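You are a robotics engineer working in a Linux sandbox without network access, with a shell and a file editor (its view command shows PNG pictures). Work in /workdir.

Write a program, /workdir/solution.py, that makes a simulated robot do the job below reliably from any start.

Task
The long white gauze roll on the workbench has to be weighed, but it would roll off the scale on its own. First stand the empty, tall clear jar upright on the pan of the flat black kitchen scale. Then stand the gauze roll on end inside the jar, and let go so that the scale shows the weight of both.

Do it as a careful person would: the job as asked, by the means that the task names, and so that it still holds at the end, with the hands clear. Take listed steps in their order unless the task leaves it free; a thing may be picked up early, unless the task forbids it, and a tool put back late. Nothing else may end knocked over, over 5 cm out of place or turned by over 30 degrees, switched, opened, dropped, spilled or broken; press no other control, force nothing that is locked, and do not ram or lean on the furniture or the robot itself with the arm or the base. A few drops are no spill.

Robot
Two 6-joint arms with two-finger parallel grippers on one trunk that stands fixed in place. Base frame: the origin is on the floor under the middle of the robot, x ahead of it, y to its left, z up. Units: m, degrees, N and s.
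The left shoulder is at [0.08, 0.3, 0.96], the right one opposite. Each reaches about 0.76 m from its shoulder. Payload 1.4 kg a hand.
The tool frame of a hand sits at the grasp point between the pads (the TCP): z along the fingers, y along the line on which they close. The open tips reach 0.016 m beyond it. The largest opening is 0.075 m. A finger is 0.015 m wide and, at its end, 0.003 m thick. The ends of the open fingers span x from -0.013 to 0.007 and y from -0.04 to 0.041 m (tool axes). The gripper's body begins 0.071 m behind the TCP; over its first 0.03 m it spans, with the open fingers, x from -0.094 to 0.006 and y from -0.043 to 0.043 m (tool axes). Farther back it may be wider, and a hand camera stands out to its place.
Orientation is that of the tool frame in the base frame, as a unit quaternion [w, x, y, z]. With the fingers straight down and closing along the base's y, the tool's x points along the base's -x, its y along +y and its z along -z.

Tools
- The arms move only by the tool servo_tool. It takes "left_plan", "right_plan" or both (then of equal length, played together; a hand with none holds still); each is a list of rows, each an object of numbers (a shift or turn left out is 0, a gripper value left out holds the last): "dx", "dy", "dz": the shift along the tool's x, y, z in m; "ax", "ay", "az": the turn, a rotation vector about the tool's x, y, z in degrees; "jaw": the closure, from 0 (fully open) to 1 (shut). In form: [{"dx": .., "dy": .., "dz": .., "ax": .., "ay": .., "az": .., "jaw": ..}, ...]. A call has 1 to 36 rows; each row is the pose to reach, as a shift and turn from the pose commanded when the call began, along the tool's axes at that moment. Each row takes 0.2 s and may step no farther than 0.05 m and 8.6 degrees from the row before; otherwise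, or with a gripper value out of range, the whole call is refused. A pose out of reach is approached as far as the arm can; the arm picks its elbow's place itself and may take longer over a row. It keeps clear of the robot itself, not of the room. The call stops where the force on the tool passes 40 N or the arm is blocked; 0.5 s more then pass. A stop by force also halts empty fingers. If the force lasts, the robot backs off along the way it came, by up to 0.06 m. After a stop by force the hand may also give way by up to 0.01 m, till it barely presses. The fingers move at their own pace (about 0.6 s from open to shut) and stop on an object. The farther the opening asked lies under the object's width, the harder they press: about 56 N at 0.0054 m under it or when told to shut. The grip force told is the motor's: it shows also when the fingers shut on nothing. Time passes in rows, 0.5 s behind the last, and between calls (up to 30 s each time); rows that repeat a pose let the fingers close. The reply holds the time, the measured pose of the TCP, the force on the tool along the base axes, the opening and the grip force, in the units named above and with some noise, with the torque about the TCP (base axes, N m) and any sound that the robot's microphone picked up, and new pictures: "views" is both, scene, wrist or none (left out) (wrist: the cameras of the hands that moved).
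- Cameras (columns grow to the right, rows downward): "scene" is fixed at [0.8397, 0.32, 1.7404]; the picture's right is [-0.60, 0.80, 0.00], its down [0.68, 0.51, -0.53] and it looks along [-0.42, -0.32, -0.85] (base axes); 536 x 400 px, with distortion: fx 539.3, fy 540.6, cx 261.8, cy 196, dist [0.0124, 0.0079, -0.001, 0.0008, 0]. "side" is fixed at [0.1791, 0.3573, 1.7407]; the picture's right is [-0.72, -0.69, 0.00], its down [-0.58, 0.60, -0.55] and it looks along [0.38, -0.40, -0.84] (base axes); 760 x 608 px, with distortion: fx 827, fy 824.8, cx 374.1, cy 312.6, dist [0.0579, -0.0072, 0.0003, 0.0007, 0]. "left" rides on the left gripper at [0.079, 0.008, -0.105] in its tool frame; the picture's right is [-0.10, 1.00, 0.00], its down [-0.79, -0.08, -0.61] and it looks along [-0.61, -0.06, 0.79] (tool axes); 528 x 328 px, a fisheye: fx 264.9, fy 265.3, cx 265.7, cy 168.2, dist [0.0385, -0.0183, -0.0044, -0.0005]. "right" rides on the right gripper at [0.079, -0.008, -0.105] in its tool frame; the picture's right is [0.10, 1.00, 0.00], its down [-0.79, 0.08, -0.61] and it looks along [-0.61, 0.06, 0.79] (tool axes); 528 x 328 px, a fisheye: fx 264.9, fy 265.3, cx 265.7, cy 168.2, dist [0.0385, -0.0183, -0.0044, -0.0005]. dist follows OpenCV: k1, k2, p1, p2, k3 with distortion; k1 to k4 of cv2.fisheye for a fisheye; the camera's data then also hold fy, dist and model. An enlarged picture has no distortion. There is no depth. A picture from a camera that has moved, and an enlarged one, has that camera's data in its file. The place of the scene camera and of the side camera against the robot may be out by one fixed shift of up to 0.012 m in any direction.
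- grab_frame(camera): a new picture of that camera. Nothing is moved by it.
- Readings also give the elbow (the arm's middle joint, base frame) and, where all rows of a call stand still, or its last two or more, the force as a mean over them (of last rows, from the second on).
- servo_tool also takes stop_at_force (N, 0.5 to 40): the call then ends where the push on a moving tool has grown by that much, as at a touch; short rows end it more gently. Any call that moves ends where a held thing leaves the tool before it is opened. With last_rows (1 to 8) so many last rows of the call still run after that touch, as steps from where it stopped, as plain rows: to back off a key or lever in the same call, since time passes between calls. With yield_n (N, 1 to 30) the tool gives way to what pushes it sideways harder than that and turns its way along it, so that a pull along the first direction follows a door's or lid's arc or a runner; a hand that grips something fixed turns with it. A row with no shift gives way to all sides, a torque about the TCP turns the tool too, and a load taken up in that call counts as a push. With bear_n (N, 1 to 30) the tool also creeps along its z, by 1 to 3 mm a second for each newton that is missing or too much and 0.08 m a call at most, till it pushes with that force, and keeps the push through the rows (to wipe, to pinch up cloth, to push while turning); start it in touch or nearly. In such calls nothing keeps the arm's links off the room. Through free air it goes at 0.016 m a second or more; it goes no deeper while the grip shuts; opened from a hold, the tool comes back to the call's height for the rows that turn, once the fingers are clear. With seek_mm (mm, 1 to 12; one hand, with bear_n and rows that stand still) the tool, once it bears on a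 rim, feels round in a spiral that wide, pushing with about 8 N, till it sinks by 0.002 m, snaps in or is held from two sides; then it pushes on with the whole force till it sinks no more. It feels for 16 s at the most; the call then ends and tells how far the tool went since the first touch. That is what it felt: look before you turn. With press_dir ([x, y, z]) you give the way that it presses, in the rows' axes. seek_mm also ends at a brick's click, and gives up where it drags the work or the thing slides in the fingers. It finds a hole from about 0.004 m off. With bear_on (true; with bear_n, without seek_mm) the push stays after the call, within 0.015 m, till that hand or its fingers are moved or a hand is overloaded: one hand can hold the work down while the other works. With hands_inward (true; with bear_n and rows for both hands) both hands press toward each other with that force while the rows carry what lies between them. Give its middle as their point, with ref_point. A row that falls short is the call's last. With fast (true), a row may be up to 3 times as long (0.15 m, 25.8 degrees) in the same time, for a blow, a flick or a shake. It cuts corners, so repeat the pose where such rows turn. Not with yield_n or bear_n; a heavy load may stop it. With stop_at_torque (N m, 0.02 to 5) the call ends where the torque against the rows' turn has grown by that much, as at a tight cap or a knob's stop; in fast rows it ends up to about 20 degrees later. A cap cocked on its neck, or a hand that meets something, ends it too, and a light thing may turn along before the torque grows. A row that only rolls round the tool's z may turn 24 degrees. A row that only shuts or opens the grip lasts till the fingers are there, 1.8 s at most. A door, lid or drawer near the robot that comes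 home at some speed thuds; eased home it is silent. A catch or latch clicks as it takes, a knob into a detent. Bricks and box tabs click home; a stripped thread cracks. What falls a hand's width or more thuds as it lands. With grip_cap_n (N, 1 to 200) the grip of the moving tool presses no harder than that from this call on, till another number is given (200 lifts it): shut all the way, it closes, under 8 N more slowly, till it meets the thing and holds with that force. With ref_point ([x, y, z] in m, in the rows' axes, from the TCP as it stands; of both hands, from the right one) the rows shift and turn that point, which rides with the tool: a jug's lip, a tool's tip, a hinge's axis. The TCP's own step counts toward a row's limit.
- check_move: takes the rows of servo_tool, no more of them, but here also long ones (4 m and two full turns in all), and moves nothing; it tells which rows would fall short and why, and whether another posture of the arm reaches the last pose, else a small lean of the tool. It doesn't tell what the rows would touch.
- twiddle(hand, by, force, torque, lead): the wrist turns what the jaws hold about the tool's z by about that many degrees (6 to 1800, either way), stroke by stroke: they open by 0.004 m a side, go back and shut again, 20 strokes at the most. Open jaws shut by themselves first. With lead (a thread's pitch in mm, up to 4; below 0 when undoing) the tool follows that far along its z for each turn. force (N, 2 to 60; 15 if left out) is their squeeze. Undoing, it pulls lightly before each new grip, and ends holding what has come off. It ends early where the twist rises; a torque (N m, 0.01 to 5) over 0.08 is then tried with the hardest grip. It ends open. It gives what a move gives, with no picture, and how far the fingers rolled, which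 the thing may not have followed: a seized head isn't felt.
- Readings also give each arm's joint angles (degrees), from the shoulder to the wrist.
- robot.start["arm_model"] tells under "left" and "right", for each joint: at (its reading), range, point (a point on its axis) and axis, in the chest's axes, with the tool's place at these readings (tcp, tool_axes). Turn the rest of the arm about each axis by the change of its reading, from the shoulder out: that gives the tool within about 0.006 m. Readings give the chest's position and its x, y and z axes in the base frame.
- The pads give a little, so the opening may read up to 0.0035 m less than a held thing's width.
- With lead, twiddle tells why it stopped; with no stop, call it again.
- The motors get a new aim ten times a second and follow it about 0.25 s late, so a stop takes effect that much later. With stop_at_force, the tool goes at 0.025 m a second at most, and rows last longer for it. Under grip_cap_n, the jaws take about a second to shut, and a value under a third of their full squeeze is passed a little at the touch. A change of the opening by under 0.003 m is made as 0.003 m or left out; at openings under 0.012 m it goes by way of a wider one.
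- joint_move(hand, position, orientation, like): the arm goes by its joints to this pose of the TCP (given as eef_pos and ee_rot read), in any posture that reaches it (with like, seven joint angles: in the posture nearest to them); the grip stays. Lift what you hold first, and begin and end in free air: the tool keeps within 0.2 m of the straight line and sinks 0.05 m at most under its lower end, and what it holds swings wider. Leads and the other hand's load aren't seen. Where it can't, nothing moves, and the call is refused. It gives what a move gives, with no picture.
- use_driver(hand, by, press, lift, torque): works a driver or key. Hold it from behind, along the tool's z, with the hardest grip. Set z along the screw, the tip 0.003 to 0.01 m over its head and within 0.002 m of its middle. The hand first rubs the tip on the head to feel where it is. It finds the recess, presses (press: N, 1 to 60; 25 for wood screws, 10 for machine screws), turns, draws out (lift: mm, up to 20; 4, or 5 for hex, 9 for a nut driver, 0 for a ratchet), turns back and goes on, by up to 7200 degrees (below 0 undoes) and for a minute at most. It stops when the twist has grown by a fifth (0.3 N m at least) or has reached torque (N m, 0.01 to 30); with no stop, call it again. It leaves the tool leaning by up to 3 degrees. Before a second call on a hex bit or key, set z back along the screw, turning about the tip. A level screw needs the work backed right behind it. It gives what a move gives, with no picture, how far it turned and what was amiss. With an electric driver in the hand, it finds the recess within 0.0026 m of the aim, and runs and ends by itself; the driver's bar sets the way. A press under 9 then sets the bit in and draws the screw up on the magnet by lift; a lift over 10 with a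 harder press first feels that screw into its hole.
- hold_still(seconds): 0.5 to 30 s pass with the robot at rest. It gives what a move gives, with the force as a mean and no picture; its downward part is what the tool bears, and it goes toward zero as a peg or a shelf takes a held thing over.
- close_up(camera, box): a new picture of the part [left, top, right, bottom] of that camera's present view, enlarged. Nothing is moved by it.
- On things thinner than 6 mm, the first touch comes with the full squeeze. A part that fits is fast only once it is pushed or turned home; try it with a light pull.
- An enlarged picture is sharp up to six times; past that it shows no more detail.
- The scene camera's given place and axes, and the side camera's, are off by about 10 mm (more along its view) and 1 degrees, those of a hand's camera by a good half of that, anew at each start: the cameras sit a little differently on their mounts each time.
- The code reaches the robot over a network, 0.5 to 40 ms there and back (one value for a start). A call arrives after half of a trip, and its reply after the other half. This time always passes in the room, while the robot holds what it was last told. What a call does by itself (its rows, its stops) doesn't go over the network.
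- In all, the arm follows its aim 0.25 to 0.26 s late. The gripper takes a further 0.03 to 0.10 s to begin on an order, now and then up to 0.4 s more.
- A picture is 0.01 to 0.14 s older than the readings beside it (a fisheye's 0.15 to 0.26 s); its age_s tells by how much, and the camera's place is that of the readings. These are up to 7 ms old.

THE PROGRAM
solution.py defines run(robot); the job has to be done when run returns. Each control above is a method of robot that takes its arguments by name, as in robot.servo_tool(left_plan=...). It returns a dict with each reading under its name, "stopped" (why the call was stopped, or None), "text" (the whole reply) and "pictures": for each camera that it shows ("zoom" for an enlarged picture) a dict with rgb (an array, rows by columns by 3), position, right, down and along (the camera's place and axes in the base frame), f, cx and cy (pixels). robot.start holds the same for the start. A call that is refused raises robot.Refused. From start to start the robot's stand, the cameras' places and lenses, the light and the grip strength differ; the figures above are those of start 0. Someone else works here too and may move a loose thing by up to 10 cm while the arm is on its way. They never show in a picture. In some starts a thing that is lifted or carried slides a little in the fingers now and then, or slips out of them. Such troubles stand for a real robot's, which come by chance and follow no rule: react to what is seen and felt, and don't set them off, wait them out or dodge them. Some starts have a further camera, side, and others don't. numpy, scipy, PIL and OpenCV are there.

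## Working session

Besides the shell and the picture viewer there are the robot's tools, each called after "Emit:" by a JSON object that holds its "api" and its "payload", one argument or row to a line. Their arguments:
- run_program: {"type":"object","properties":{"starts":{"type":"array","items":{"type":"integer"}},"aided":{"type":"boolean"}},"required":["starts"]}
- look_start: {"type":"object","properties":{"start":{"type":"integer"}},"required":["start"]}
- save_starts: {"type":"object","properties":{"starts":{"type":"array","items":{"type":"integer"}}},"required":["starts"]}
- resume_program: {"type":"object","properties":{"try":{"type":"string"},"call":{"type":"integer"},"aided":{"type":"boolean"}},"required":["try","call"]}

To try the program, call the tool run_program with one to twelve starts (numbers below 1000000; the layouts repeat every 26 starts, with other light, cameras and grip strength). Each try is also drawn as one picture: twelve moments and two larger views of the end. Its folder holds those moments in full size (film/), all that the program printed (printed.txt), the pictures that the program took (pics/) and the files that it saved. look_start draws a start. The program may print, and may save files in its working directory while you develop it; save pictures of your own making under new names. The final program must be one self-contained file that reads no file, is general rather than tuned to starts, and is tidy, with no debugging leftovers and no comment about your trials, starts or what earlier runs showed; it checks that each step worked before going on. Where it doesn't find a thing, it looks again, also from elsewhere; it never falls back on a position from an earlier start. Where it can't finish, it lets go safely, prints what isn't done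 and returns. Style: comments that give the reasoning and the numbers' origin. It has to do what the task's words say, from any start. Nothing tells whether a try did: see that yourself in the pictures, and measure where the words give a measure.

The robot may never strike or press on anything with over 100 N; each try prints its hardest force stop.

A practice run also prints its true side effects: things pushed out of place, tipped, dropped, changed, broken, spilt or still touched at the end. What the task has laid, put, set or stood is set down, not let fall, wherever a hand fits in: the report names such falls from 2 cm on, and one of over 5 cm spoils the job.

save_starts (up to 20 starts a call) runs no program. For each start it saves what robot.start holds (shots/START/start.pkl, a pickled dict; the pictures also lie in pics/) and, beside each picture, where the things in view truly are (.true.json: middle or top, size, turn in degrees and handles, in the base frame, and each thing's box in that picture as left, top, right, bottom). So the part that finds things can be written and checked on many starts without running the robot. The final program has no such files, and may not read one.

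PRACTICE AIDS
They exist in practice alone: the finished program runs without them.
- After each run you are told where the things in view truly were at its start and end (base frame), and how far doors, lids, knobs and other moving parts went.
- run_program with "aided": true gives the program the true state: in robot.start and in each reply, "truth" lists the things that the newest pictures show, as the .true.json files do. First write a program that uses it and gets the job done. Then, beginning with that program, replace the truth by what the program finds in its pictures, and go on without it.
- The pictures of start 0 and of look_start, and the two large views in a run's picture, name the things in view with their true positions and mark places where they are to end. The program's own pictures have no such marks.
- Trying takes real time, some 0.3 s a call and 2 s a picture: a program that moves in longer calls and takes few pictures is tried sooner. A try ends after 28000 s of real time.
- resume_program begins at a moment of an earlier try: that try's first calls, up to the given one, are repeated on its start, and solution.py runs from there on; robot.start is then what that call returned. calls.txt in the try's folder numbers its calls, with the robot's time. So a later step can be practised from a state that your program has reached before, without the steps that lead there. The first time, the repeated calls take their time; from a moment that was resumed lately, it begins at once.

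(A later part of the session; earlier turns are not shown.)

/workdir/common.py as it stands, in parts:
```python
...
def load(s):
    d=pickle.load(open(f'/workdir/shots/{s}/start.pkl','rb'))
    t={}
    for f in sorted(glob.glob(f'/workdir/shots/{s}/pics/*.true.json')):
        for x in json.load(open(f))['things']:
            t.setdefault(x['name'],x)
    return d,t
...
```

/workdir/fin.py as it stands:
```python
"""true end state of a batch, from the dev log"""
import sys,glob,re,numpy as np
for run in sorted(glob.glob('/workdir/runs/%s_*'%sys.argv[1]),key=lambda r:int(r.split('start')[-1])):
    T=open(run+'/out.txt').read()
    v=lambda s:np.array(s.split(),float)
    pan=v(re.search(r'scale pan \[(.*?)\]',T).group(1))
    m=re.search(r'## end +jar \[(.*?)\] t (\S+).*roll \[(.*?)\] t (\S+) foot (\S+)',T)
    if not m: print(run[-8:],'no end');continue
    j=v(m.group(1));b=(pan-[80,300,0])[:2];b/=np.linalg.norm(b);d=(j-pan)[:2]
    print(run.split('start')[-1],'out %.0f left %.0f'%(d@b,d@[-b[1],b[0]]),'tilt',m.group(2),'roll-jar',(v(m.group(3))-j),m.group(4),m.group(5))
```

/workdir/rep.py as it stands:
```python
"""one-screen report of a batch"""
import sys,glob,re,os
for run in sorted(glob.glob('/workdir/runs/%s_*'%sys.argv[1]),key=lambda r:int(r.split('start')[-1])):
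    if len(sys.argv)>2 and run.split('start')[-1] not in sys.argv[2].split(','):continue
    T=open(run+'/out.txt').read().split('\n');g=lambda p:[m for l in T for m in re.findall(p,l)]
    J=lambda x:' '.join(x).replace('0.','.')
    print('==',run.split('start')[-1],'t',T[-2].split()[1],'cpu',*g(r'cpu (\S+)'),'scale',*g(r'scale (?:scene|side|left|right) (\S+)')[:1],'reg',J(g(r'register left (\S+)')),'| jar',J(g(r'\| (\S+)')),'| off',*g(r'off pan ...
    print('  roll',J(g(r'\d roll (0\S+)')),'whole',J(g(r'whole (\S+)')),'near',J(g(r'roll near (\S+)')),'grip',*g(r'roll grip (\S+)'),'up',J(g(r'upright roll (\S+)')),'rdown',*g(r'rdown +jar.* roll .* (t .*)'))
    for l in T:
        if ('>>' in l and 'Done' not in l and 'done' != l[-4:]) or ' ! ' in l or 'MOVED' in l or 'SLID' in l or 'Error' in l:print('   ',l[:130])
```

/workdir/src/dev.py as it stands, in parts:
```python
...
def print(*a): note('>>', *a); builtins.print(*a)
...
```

Emit:
{"api": "run_program", "payload": {
  "starts": [22,25,26,27,28,29],
  "aided": true
}}

```text
start 22: the program ran to its end; ended at 137 s after 118 calls; force stops 0; side effects: none; picture: runs/018_start22/film.png
truly, at the start (base frame, m): clear jar middle [0.564, 0.218, 0.906], turned -142.0 degrees; kitchen scale pan top [0.586, 0.041, 0.838], turned 138.0 degrees; gauze roll middle [0.524, -0.174, 0.833], turned -75.0 degrees; steel comb middle [0.471, -0.193, 0.823], turned -107.0 degrees; pink tub middle [0.494, 0.136, 0.872], turned -142.0 degrees; red spatula middle [0.496, 0.134, 0.874], turned -142.0 degrees; tape roll middle [0.374, -0.1, 0.845], turned -113.0 degrees; alcohol bottle middle [0.306, -0.106, 0.894], turned -177.0 degrees; kitchen scale tare button middle [0.616, 0.155, 0.839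], slid to -0.0 (shut 0.0, open 0.002); thin flex middle [0.353, -0.021, 0.812]; dryer nozzle middle [0.426, 0.013, 0.849], turned -106.0 degrees; kitchen scale middle [0.598, 0.054, 0.829], turned 138.0 degrees; black transformer middle [0.474, 0.073, 0.662], turned -132.0 degrees; old receipt middle [0.668, -0.106, 0.82], its own corners [[0.602, -0.069, 0.82], [0.614, -0.158, 0.82], [0.733, -0.142, 0.82], [0.721, -0.053, 0.82]], 100% lying open; magenta tub middle [0.724, 0.222, 0.898], turned -132.0 degrees; black flex middle [0.737, -0.313, 0.853]
truly, at the end (base frame, m): clear jar middle [0.59, 0.047, 0.924], turned -156.0 degrees; kitchen scale pan top [0.586, 0.041, 0.838], turned 138.0 degrees; gauze roll middle [0.594, 0.051, 0.96], turned -149.0 degrees; steel comb middle [0.471, -0.193, 0.823], turned -107.0 degrees; alcohol bottle middle [0.306, -0.106, 0.894], turned -177.0 degrees; red spatula middle [0.496, 0.134, 0.874], turned -142.0 degrees; pink tub middle [0.494, 0.136, 0.872], turned -142.0 degrees; tape roll middle [0.374, -0.1, 0.845], turned -113.0 degrees; kitchen scale tare button middle [0.616, 0.155, 0.839], slid to -0.0 (shut 0.0, open 0.002); thin flex middle [0.353, -0.021, 0.812]; dryer nozzle middle [0.426, 0.013, 0.849], turned -106.0 degrees; magenta tub middle [0.724, 0.222, 0.898], turned -132.0 degrees; kitchen scale middle [0.598, 0.054, 0.829], turned 138.0 degrees; old receipt middle [0.668, -0.106, 0.82], its own corners [[0.602, -0.069, 0.82], [0.614, -0.158, 0.82], [0.733, -0.142, 0.82], [0.721, -0.053, 0.82]], 100% lying open; black flex middle [0.736, -0.314, 0.852]; mauve rag middle [0.738, -0.378, 0.827], its own corners [[0.644, -0.319, 0.824], [0.688, -0.479, 0.821], [0.831, -0.41, 0.824], [0.796, -0.293, 0.823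]], 82% lying open
truly, parts that move: kitchen scale tare button slides from 0 (shut) to 2 (open) mm: -0 at the start, -0 to -0 on the way, -0 at the end
Done: the jar stands on the pan, and the roll stands in the jar.

start 25: the program ran to its end; ended at 133 s after 117 calls; force stops 0; side effects: none; picture: runs/018_start25/film.png
truly, at the start (base frame, m): clear jar middle [0.566, 0.195, 0.906], turned -146.0 degrees; kitchen scale pan top [0.577, 0.016, 0.838], turned 134.0 degrees; gauze roll middle [0.502, -0.194, 0.833], turned -78.0 degrees; steel comb middle [0.447, -0.21, 0.823], turned -111.0 degrees; tape roll middle [0.357, -0.111, 0.845], turned -116.0 degrees; pink tub middle [0.491, 0.117, 0.872], turned -146.0 degrees; red spatula middle [0.493, 0.115, 0.874], turned -146.0 degrees; alcohol bottle middle [0.288, -0.112, 0.894], turned 179.0 degrees; kitchen scale tare button middle [0.614, 0.128, 0.839], slid to -0.0 (shut 0.0, open 0.002); thin flex middle [0.341, -0.031, 0.812]; dryer nozzle middle [0.415, -0.001, 0.849], turned -109.0 degrees; old receipt middle [0.649, -0.135, 0.82], its own corners [[0.586, -0.094, 0.82], [0.593, -0.184, 0.82], [0.712, -0.176, 0.82], [0.706, -0.086, 0.82]], 100% lying open; black flex middle [0.706, -0.346, 0.853]; mauve rag middle [0.703, -0.411, 0.827], its own corners [[0.613, -0.346, 0.824], [0.646, -0.508, 0.821], [0.793, -0.449, 0.824], [0.765, -0.33, 0.823]], 81% lying open; pin brush middle [0.715, -0.251, 0.836], turned -71.0 degrees; kitchen scale middle [0.59, 0.029, 0.829], turned 134.0 degrees
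truly, at the end (base frame, m): clear jar middle [0.591, 0.015, 0.924], turned -157.0 degrees; kitchen scale pan top [0.577, 0.016, 0.838], turned 134.0 degrees; gauze roll middle [0.593, 0.022, 0.96], turned -58.0 degrees; steel comb middle [0.447, -0.21, 0.823], turned -111.0 degrees; red spatula middle [0.493, 0.115, 0.874], turned -146.0 degrees; pink tub middle [0.491, 0.117, 0.872], turned -146.0 degrees; alcohol bottle middle [0.288, -0.112, 0.894], turned 179.0 degrees; tape roll middle [0.357, -0.111, 0.845], turned -116.0 degrees; kitchen scale tare button middle [0.614, 0.128, 0.839], slid to -0.0 (shut 0.0, open 0.002); dryer nozzle middle [0.415, -0.001, 0.849], turned -109.0 degrees; thin flex middle [0.341, -0.031, 0.812]; black flex middle [0.704, -0.347, 0.852]; old receipt middle [0.649, -0.135, 0.82], its own corners [[0.586, -0.094, 0.82], [0.593, -0.184, 0.82], [0.712, -0.176, 0.82], [0.706, -0.086, 0.82]], 100% lying open; magenta tub middle [0.726, 0.188, 0.898], turned -136.0 degrees; kitchen scale middle [0.59, 0.029, 0.829], turned 134.0 degrees; mauve rag middle [0.703, -0.412, 0.827], its own corners [[0.613, -0.347, 0.824], [0.646, -0.509, 0.821], [0.793, -0.449, 0.824], [0.765, -0.33, 0.823]], 82% lying open
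truly, parts that move: kitchen scale tare button slides from 0 (shut) to 2 (open) mm: -0 at the start, -0 to -0 on the way, -0 at the end
Done: the jar stands on the pan, and the roll stands in the jar.

start 26: the program ran to its end; ended at 142 s after 122 calls; force stops 0; side effects: none; picture: runs/018_start26/film.png
truly, at the start (base frame, m): clear jar middle [0.59, 0.226, 0.906], turned -142.0 degrees; kitchen scale pan top [0.612, 0.048, 0.838], turned 138.0 degrees; gauze roll middle [0.55, -0.166, 0.833], turned -75.0 degrees; steel comb middle [0.497, -0.186, 0.823], turned -107.0 degrees; pink tub middle [0.521, 0.143, 0.872], turned -142.0 degrees; red spatula middle [0.522, 0.141, 0.874], turned -142.0 degrees; tape roll middle [0.4, -0.092, 0.845], turned -113.0 degrees; alcohol bottle middle [0.332, -0.098, 0.894], turned -177.0 degrees; dryer nozzle middle [0.452, 0.021, 0.849], turned -106.0 degrees; kitchen scale tare button middle [0.642, 0.162, 0.839], slid to -0.0 (shut 0.0, open 0.002); thin flex middle [0.38, -0.014, 0.812]; black transformer middle [0.5, 0.081, 0.662], turned -132.0 degrees; kitchen scale middle [0.625, 0.062, 0.829], turned 138.0 degrees; magenta tub middle [0.75, 0.229, 0.898], turned -132.0 degrees; old receipt middle [0.694, -0.098, 0.82], its own corners [[0.629, -0.061, 0.82], [0.641, -0.151, 0.82], [0.759, -0.135, 0.82], [0.747, -0.045, 0.82]], 100% lying open; black flex middle [0.763, -0.305, 0.853]
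truly, at the end (base frame, m): clear jar middle [0.613, 0.041, 0.924], turned -156.0 degrees; kitchen scale pan top [0.613, 0.048, 0.838], turned 138.0 degrees; gauze roll middle [0.618, 0.048, 0.96], turned -8.0 degrees; alcohol bottle middle [0.332, -0.098, 0.894], turned -177.0 degrees; red spatula middle [0.522, 0.141, 0.874], turned -142.0 degrees; pink tub middle [0.521, 0.143, 0.872], turned -142.0 degrees; steel comb middle [0.497, -0.186, 0.823], turned -107.0 degrees; tape roll middle [0.4, -0.092, 0.845], turned -113.0 degrees; dryer nozzle middle [0.452, 0.021, 0.849], turned -106.0 degrees; kitchen scale tare button middle [0.642, 0.162, 0.839], slid to -0.0 (shut 0.0, open 0.002); thin flex middle [0.38, -0.014, 0.812]; kitchen scale middle [0.625, 0.062, 0.829], turned 138.0 degrees; magenta tub middle [0.75, 0.229, 0.898], turned -132.0 degrees; black transformer middle [0.5, 0.081, 0.662], turned -132.0 degrees; black flex middle [0.763, -0.305, 0.853]; old receipt middle [0.694, -0.098, 0.82], its own corners [[0.629, -0.061, 0.82], [0.641, -0.151, 0.82], [0.759, -0.135, 0.82], [0.747, -0.045, 0.82]], 100% lying open
truly, parts that move: kitchen scale tare button slides from 0 (shut) to 2 (open) mm: -0 at the start, -0 to -0 on the way, -0 at the end
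Done: the jar stands on the pan, and the roll stands in the jar.

start 27: the program ran to its end; ended at 130 s after 109 calls; force stops 0; side effects: none; picture: runs/018_start27/film.png
truly, at the start (base frame, m): clear jar middle [0.582, 0.192, 0.906], turned -140.0 degrees; kitchen scale pan top [0.612, 0.016, 0.838], turned 140.0 degrees; gauze roll middle [0.558, -0.2, 0.833], turned -73.0 degrees; steel comb middle [0.505, -0.222, 0.823], turned -105.0 degrees; alcohol bottle middle [0.337, -0.141, 0.894], turned -175.0 degrees; tape roll middle [0.405, -0.133, 0.845], turned -111.0 degrees; pink tub middle [0.516, 0.107, 0.872], turned -140.0 degrees; red spatula middle [0.518, 0.105, 0.874], turned -140.0 degrees; thin flex middle [0.381, -0.055, 0.812]; dryer nozzle middle [0.452, -0.017, 0.849], turned -103.0 degrees; kitchen scale tare button middle [0.637, 0.131, 0.839], slid to -0.0 (shut 0.0, open 0.002); old receipt middle [0.699, -0.127, 0.82], its own corners [[0.632, -0.093, 0.82], [0.647, -0.182, 0.82], [0.765, -0.161, 0.82], [0.75, -0.072, 0.82]], 100% lying open; black transformer middle [0.498, 0.044, 0.662], turned -130.0 degrees; kitchen scale middle [0.623, 0.03, 0.829], turned 140.0 degrees; magenta tub middle [0.742, 0.202, 0.898], turned -130.0 degrees; black flex middle [0.776, -0.331, 0.853]
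truly, at the end (base frame, m): clear jar middle [0.616, 0.015, 0.924], turned -152.0 degrees; kitchen scale pan top [0.612, 0.016, 0.838], turned 140.0 degrees; gauze roll middle [0.615, 0.017, 0.96], turned 90.0 degrees; alcohol bottle middle [0.337, -0.141, 0.894], turned -175.0 degrees; tape roll middle [0.405, -0.133, 0.845], turned -111.0 degrees; steel comb middle [0.503, -0.223, 0.823], turned -103.0 degrees; red spatula middle [0.518, 0.105, 0.874], turned -140.0 degrees; pink tub middle [0.516, 0.107, 0.872], turned -140.0 degrees; thin flex middle [0.381, -0.055, 0.812]; dryer nozzle middle [0.452, -0.017, 0.849], turned -103.0 degrees; kitchen scale tare button middle [0.637, 0.131, 0.839], slid to -0.0 (shut 0.0, open 0.002); magenta tub middle [0.742, 0.202, 0.898], turned -130.0 degrees; old receipt middle [0.699, -0.127, 0.82], its own corners [[0.632, -0.093, 0.82], [0.647, -0.182, 0.82], [0.765, -0.161, 0.82], [0.75, -0.072, 0.82]], 100% lying open; kitchen scale middle [0.623, 0.03, 0.829], turned 140.0 degrees; black flex middle [0.775, -0.332, 0.852]
truly, parts that move: kitchen scale tare button slides from 0 (shut) to 2 (open) mm: -0 at the start, -0 to -0 on the way, -0 at the end
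Done: the jar stands on the pan, and the roll stands in the jar.

start 28: the program ran to its end; ended at 133 s after 113 calls; force stops 0; side effects: none; picture: runs/018_start28/film.png
truly, at the start (base frame, m): clear jar middle [0.533, 0.239, 0.906], turned -140.0 degrees; kitchen scale pan top [0.563, 0.062, 0.838], turned 140.0 degrees; gauze roll middle [0.511, -0.155, 0.833], turned -72.0 degrees; steel comb middle [0.458, -0.176, 0.823], turned -105.0 degrees; tape roll middle [0.357, -0.087, 0.845], turned -110.0 degrees; pink tub middle [0.468, 0.153, 0.872], turned -140.0 degrees; red spatula middle [0.469, 0.151, 0.874], turned -140.0 degrees; alcohol bottle middle [0.289, -0.096, 0.894], turned -175.0 degrees; dryer nozzle middle [0.404, 0.028, 0.849], turned -103.0 degrees; thin flex middle [0.333, -0.01, 0.812]; kitchen scale tare button middle [0.588, 0.177, 0.839], slid to -0.0 (shut 0.0, open 0.002); black flex middle [0.729, -0.284, 0.853]; black transformer middle [0.45, 0.09, 0.662], turned -130.0 degrees; old receipt middle [0.651, -0.08, 0.82], its own corners [[0.584, -0.047, 0.82], [0.6, -0.135, 0.82], [0.718, -0.114, 0.82], [0.702, -0.026, 0.82]], 100% lying open; mauve rag middle [0.733, -0.35, 0.827], its own corners [[0.637, -0.294, 0.824], [0.687, -0.452, 0.821], [0.827, -0.378, 0.824], [0.787, -0.262, 0.823]], 81% lying open; kitchen scale middle [0.575, 0.076, 0.829], turned 140.0 degrees
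truly, at the end (base frame, m): clear jar middle [0.571, 0.054, 0.924], turned -158.0 degrees; kitchen scale pan top [0.563, 0.062, 0.838], turned 140.0 degrees; gauze roll middle [0.573, 0.057, 0.96], turned -38.0 degrees; steel comb middle [0.457, -0.177, 0.823], turned -104.0 degrees; alcohol bottle middle [0.289, -0.096, 0.894], turned -175.0 degrees; tape roll middle [0.357, -0.087, 0.845], turned -110.0 degrees; red spatula middle [0.469, 0.151, 0.874], turned -140.0 degrees; pink tub middle [0.468, 0.153, 0.872], turned -140.0 degrees; dryer nozzle middle [0.404, 0.028, 0.849], turned -103.0 degrees; thin flex middle [0.333, -0.01, 0.812]; kitchen scale tare button middle [0.588, 0.177, 0.839], slid to -0.0 (shut 0.0, open 0.002); black flex middle [0.728, -0.286, 0.851]; old receipt middle [0.651, -0.08, 0.82], its own corners [[0.584, -0.047, 0.82], [0.6, -0.135, 0.82], [0.718, -0.114, 0.82], [0.702, -0.026, 0.82]], 100% lying open; mauve rag middle [0.733, -0.35, 0.827], its own corners [[0.635, -0.296, 0.824], [0.687, -0.453, 0.821], [0.827, -0.378, 0.824], [0.787, -0.262, 0.823]], 82% lying open; kitchen scale middle [0.575, 0.076, 0.829], turned 140.0 degrees; pin brush middle [0.729, -0.189, 0.836], turned -65.0 degrees
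truly, parts that move: kitchen scale tare button slides from 0 (shut) to 2 (open) mm: -0 at the start, -0 to -0 on the way, -0 at the end
Done: the jar stands on the pan, and the roll stands in the jar.

start 29: the program ran to its end; ended at 175 s after 153 calls; force stops 0; side effects: none; picture: runs/018_start29/film.png
truly, at the start (base frame, m): clear jar middle [0.59, 0.181, 0.906], turned -147.0 degrees; kitchen scale pan top [0.598, 0.002, 0.838], turned 133.0 degrees; gauze roll middle [0.519, -0.206, 0.833], turned -80.0 degrees; steel comb middle [0.464, -0.221, 0.823], turned -112.0 degrees; tape roll middle [0.375, -0.121, 0.845], turned -118.0 degrees; alcohol bottle middle [0.306, -0.121, 0.894], turned 178.0 degrees; pink tub middle [0.514, 0.104, 0.872], turned -147.0 degrees; red spatula middle [0.516, 0.102, 0.874], turned -147.0 degrees; thin flex middle [0.361, -0.041, 0.812]; dryer nozzle middle [0.436, -0.012, 0.849], turned -110.0 degrees; kitchen scale tare button middle [0.637, 0.113, 0.839], slid to -0.0 (shut 0.0, open 0.002); old receipt middle [0.667, -0.15, 0.82], its own corners [[0.605, -0.109, 0.82], [0.61, -0.198, 0.82], [0.73, -0.192, 0.82], [0.725, -0.102, 0.82]], 100% lying open; black flex middle [0.719, -0.362, 0.853]; mauve rag middle [0.715, -0.428, 0.827], its own corners [[0.627, -0.361, 0.824], [0.657, -0.524, 0.821], [0.805, -0.468, 0.824], [0.78, -0.348, 0.823]], 81% lying open; pin brush middle [0.731, -0.268, 0.836], turned -72.0 degrees; black transformer middle [0.489, 0.044, 0.662], turned -137.0 degrees
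truly, at the end (base frame, m): clear jar middle [0.604, -0.003, 0.924], turned -160.0 degrees; kitchen scale pan top [0.598, 0.002, 0.838], turned 133.0 degrees; gauze roll middle [0.608, 0.002, 0.96], turned -35.0 degrees; steel comb middle [0.463, -0.222, 0.823], turned -112.0 degrees; alcohol bottle middle [0.306, -0.121, 0.894], turned 178.0 degrees; tape roll middle [0.375, -0.121, 0.845], turned -118.0 degrees; red spatula middle [0.516, 0.102, 0.874], turned -147.0 degrees; pink tub middle [0.514, 0.104, 0.872], turned -147.0 degrees; thin flex middle [0.361, -0.041, 0.812]; dryer nozzle middle [0.436, -0.012, 0.849], turned -110.0 degrees; kitchen scale tare button middle [0.637, 0.113, 0.839], slid to -0.0 (shut 0.0, open 0.002); black flex middle [0.719, -0.363, 0.853]; old receipt middle [0.667, -0.15, 0.82], its own corners [[0.605, -0.109, 0.82], [0.61, -0.198, 0.82], [0.73, -0.192, 0.82], [0.725, -0.102, 0.82]], 100% lying open; magenta tub middle [0.751, 0.171, 0.898], turned -137.0 degrees; mauve rag middle [0.715, -0.428, 0.827], its own corners [[0.627, -0.361, 0.824], [0.657, -0.524, 0.821], [0.805, -0.468, 0.824], [0.78, -0.348, 0.823]], 81% lying open; pin brush middle [0.731, -0.268, 0.836], turned -72.0 degrees
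truly, parts that move: kitchen scale tare button slides from 0 (shut) to 2 (open) mm: -0 at the start, -0 to -0 on the way, -0 at the end
Setback: the jar slid in the fingers.
Done: the jar stands on the pan, and the roll stands in the jar.
```

```bash
cd /workdir && python3 rep.py 018; python3 fin.py 018
```

```text
== 22 t 137.0 cpu 56 scale 0.29 reg .27 .29 .30 .30 .31 | jar .18 .13 .19 .16 .18 | off [-1.7 -2.4] pinch 3.8
  roll .32 .38 whole .28 near .18 .15 grip 25 up .32 .34 .33 rdown t 93 foot 842 
== 25 t 133.4 cpu 56 scale 0.43 reg .29 .29 .31 .30 .32 | jar .14 .16 .19 .19 .12 | off [-6.9 -6.4] pinch 3.4
  roll .39 .11 whole .26 near .19 .17 grip 25 up .32 .35 .34 rdown t 90 foot 842 
== 26 t 142.1 cpu 57 scale 0.32 reg .30 .27 .29 .30 .32 | jar .13 .17 .19 .20 .12 | off [-5.1 4.6] pinch 3.1 4.9
  roll .37 .11 whole .27 near .13 .14 grip 25 up .27 .35 .34 rdown t 91 foot 842 
== 27 t 130.2 cpu 56 scale 0.35 reg .28 .28 .30 .30 .28 | jar .15 .16 .15 .18 .14 | off [-2.3 -2.2] pinch 4.6
  roll .33 .11 whole .31 near .11 grip 25 up .29 .31 .30 rdown t 90 foot 842 
== 28 t 133.3 cpu 57 scale 0.31 reg .29 .28 .30 .31 .30 | jar .15 .20 .15 .12 .16 | off [-7.5 2.5] pinch 4.2
  roll .37 .32 whole .25 near .15 .17 grip 25 up .22 .30 .32 rdown t 91 foot 842 
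== 29 t 174.8 cpu 66 scale 0.49 reg .27 .26 .29 .27 .24 .24 .31 | jar .13 .15 .13 .15 .15 .16 .14 | off [139 -127] pinch 2.8 6.4 2.9 5.0
  roll .29 .28 whole .32 near .12 grip 25 up .28 .26 .29 rdown t 91 foot 842 
     42  46.3 >> Setback: the jar slid in the fingers.
     43  48.1   ! servo_tool None [left hand out of reach, approached as far as the arm can: row 5 (row 5: joint 4 at its end (1 is at
     90  97.2   ! servo_tool None [left hand out of reach, approached as far as the arm can: row 4 (row 4: the arm can't take that pos
22 out 1 left 7 tilt 0 roll-jar [ 4.  4. 36.] 90 842
25 out 13 left 6 tilt 0 roll-jar [ 2.  7. 36.] 90 842
26 out 4 left -6 tilt 0 roll-jar [ 5.  7. 36.] 90 842
27 out 4 left 1 tilt 0 roll-jar [-1.  2. 36.] 90 842
28 out 11 left -4 tilt 0 roll-jar [ 2.  3. 36.] 90 842
29 out 8 left -1 tilt 0 roll-jar [ 4.  5. 36.] 90 842
```

```bash
cd /workdir && awk '$1>=19 && $1<=43' runs/018_start29/out.txt | grep -vE "scale scene|rough" | sed 's/ roll \[.*foot 8[0-9]*//' | cut -c1-230; grep " ! " runs/018_start29/out.txt | tail -1 | cut -c90-300; python3 - <<'E'
import pickle,numpy as np
L,F=pickle.load(open('/workdir/runs/018_start29/log.pkl','rb'))
print(L[0][2]['arm_model']['left']['range'])
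for i in list(range(27,43))+[87,88,89]:
    n,k,r=L[i]
    if n=='servo_tool': print(i+1,np.round(np.array(r['left_eef_pos'])*1000),r['left_opening'],r['left_joint angles'])
import glob
print([d.split('/')[-1] for d in glob.glob('/workdir/shots/*') if 'side' not in pickle.load(open(d+'/start.pkl','rb'))['pictures']])
E
```

```text
 19  18.4 jar | 0.15 [574 188 995] [-0.22 0.31] [0.10]
 21  25.6 settle left [1.9 -0.19 -0.22] [-4.1 2.5 14.3] 44
 25  29.3 settle left [0.57 0.51 -2.0] [7.3 -2.4 -10.9] 44
 26  31.2 pinch 2.8
 27  31.2   ## pinched  jar [592 183 906] t 0 foot 820 
 29  34.0 settle left [-1.0 -0.29 -2.2] [0.00 0.00 0.00] 45
 30  35.7 pinch 6.4
 31  35.7   ## pinched  jar [586 182 907] t 1 foot 820 
 36  39.7 settle left [0.77 0.91 3.6] [0.91 -0.12 21] 2.4
 37  39.7   ## settled  jar [595 181 924] t 1 foot 836 
 39  42.4 touch left [572 229 999] [6.1 -0.90 3.1]
 40  42.4   ## lowered  jar [598 184 907] t 1 foot 820 
 42  46.3 >> Setback: the jar slid in the fingers.
 43  48.1   ! servo_tool None [left hand out of reach, approached as far as the arm can: row 5 (row 5: joint 4 at its end (1 is at the shoulder); short by 0.005 m and 1.0 degrees)]
row 4 (row 4: the arm can't take that pose from this posture; short by 0.03 m and 3.0 degrees)]
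[[-148.0, 173.0], [-88.0, 118.0], [0.0, 0.0], [2.0, 175.0], [-88.0, 88.0], [2.0, 178.0], [-118.0, 118.0]]
28 [593. 225. 982.] 0.0452 [10.4, 28.0, 0.0, 79.2, 26.5, 99.5, 6.7]
29 [590. 225. 972.] 0.0452 [10.4, 27.9, 0.0, 81.2, 25.2, 99.5, 6.8]
30 [591. 225. 972.] 0.0064 [10.4, 27.9, 0.0, 81.2, 25.0, 99.5, 6.8]
32 [590. 227. 998.] 0.0062 [10.4, 28.5, 0.0, 73.8, 33.1, 99.8, 6.7]
33 [592. 224. 999.] 0.0062 [10.5, 28.4, 0.0, 74.0, 32.3, 99.8, 7.2]
34 [592. 224. 998.] 0.0062 [10.5, 28.2, 0.0, 74.6, 31.5, 99.6, 7.2]
35 [591. 225. 999.] 0.0062 [10.4, 28.0, 0.0, 74.5, 32.1, 99.6, 7.2]
36 [ 592.  226. 1007.] 0.0024 [10.3, 27.6, 0.0, 74.0, 32.1, 99.7, 7.0]
38 [590. 224. 995.] 0.0019 [10.6, 27.3, 0.0, 76.9, 29.7, 99.7, 7.0]
39 [593. 224. 991.] 0.0019 [10.5, 26.8, 0.0, 79.6, 26.0, 99.8, 7.0]
41 [593. 225. 991.] 0.0379 [10.5, 26.9, 0.0, 79.5, 26.1, 99.8, 7.0]
42 [ 589.  225. 1042.] 0.0379 [10.5, 26.5, 0.0, 68.4, 37.5, 99.7, 6.7]
43 [ 483.  330. 1144.] 0.0078 [-3.6, 29.7, 0.0, 28.9, 88.0, 90.7, -1.8]
88 [615.  43. 996.] 0.037 [26.8, 44.7, 0.0, 51.2, 33.9, 99.3, 7.6]
89 [ 608.   45. 1059.] 0.037 [27.0, 47.5, 0.0, 31.8, 49.3, 99.5, 7.7]
90 [ 564.  154. 1091.] 0.0082 [17.0, 44.7, 0.0, 21.0, 74.3, 93.0, 1.8]
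[]
```

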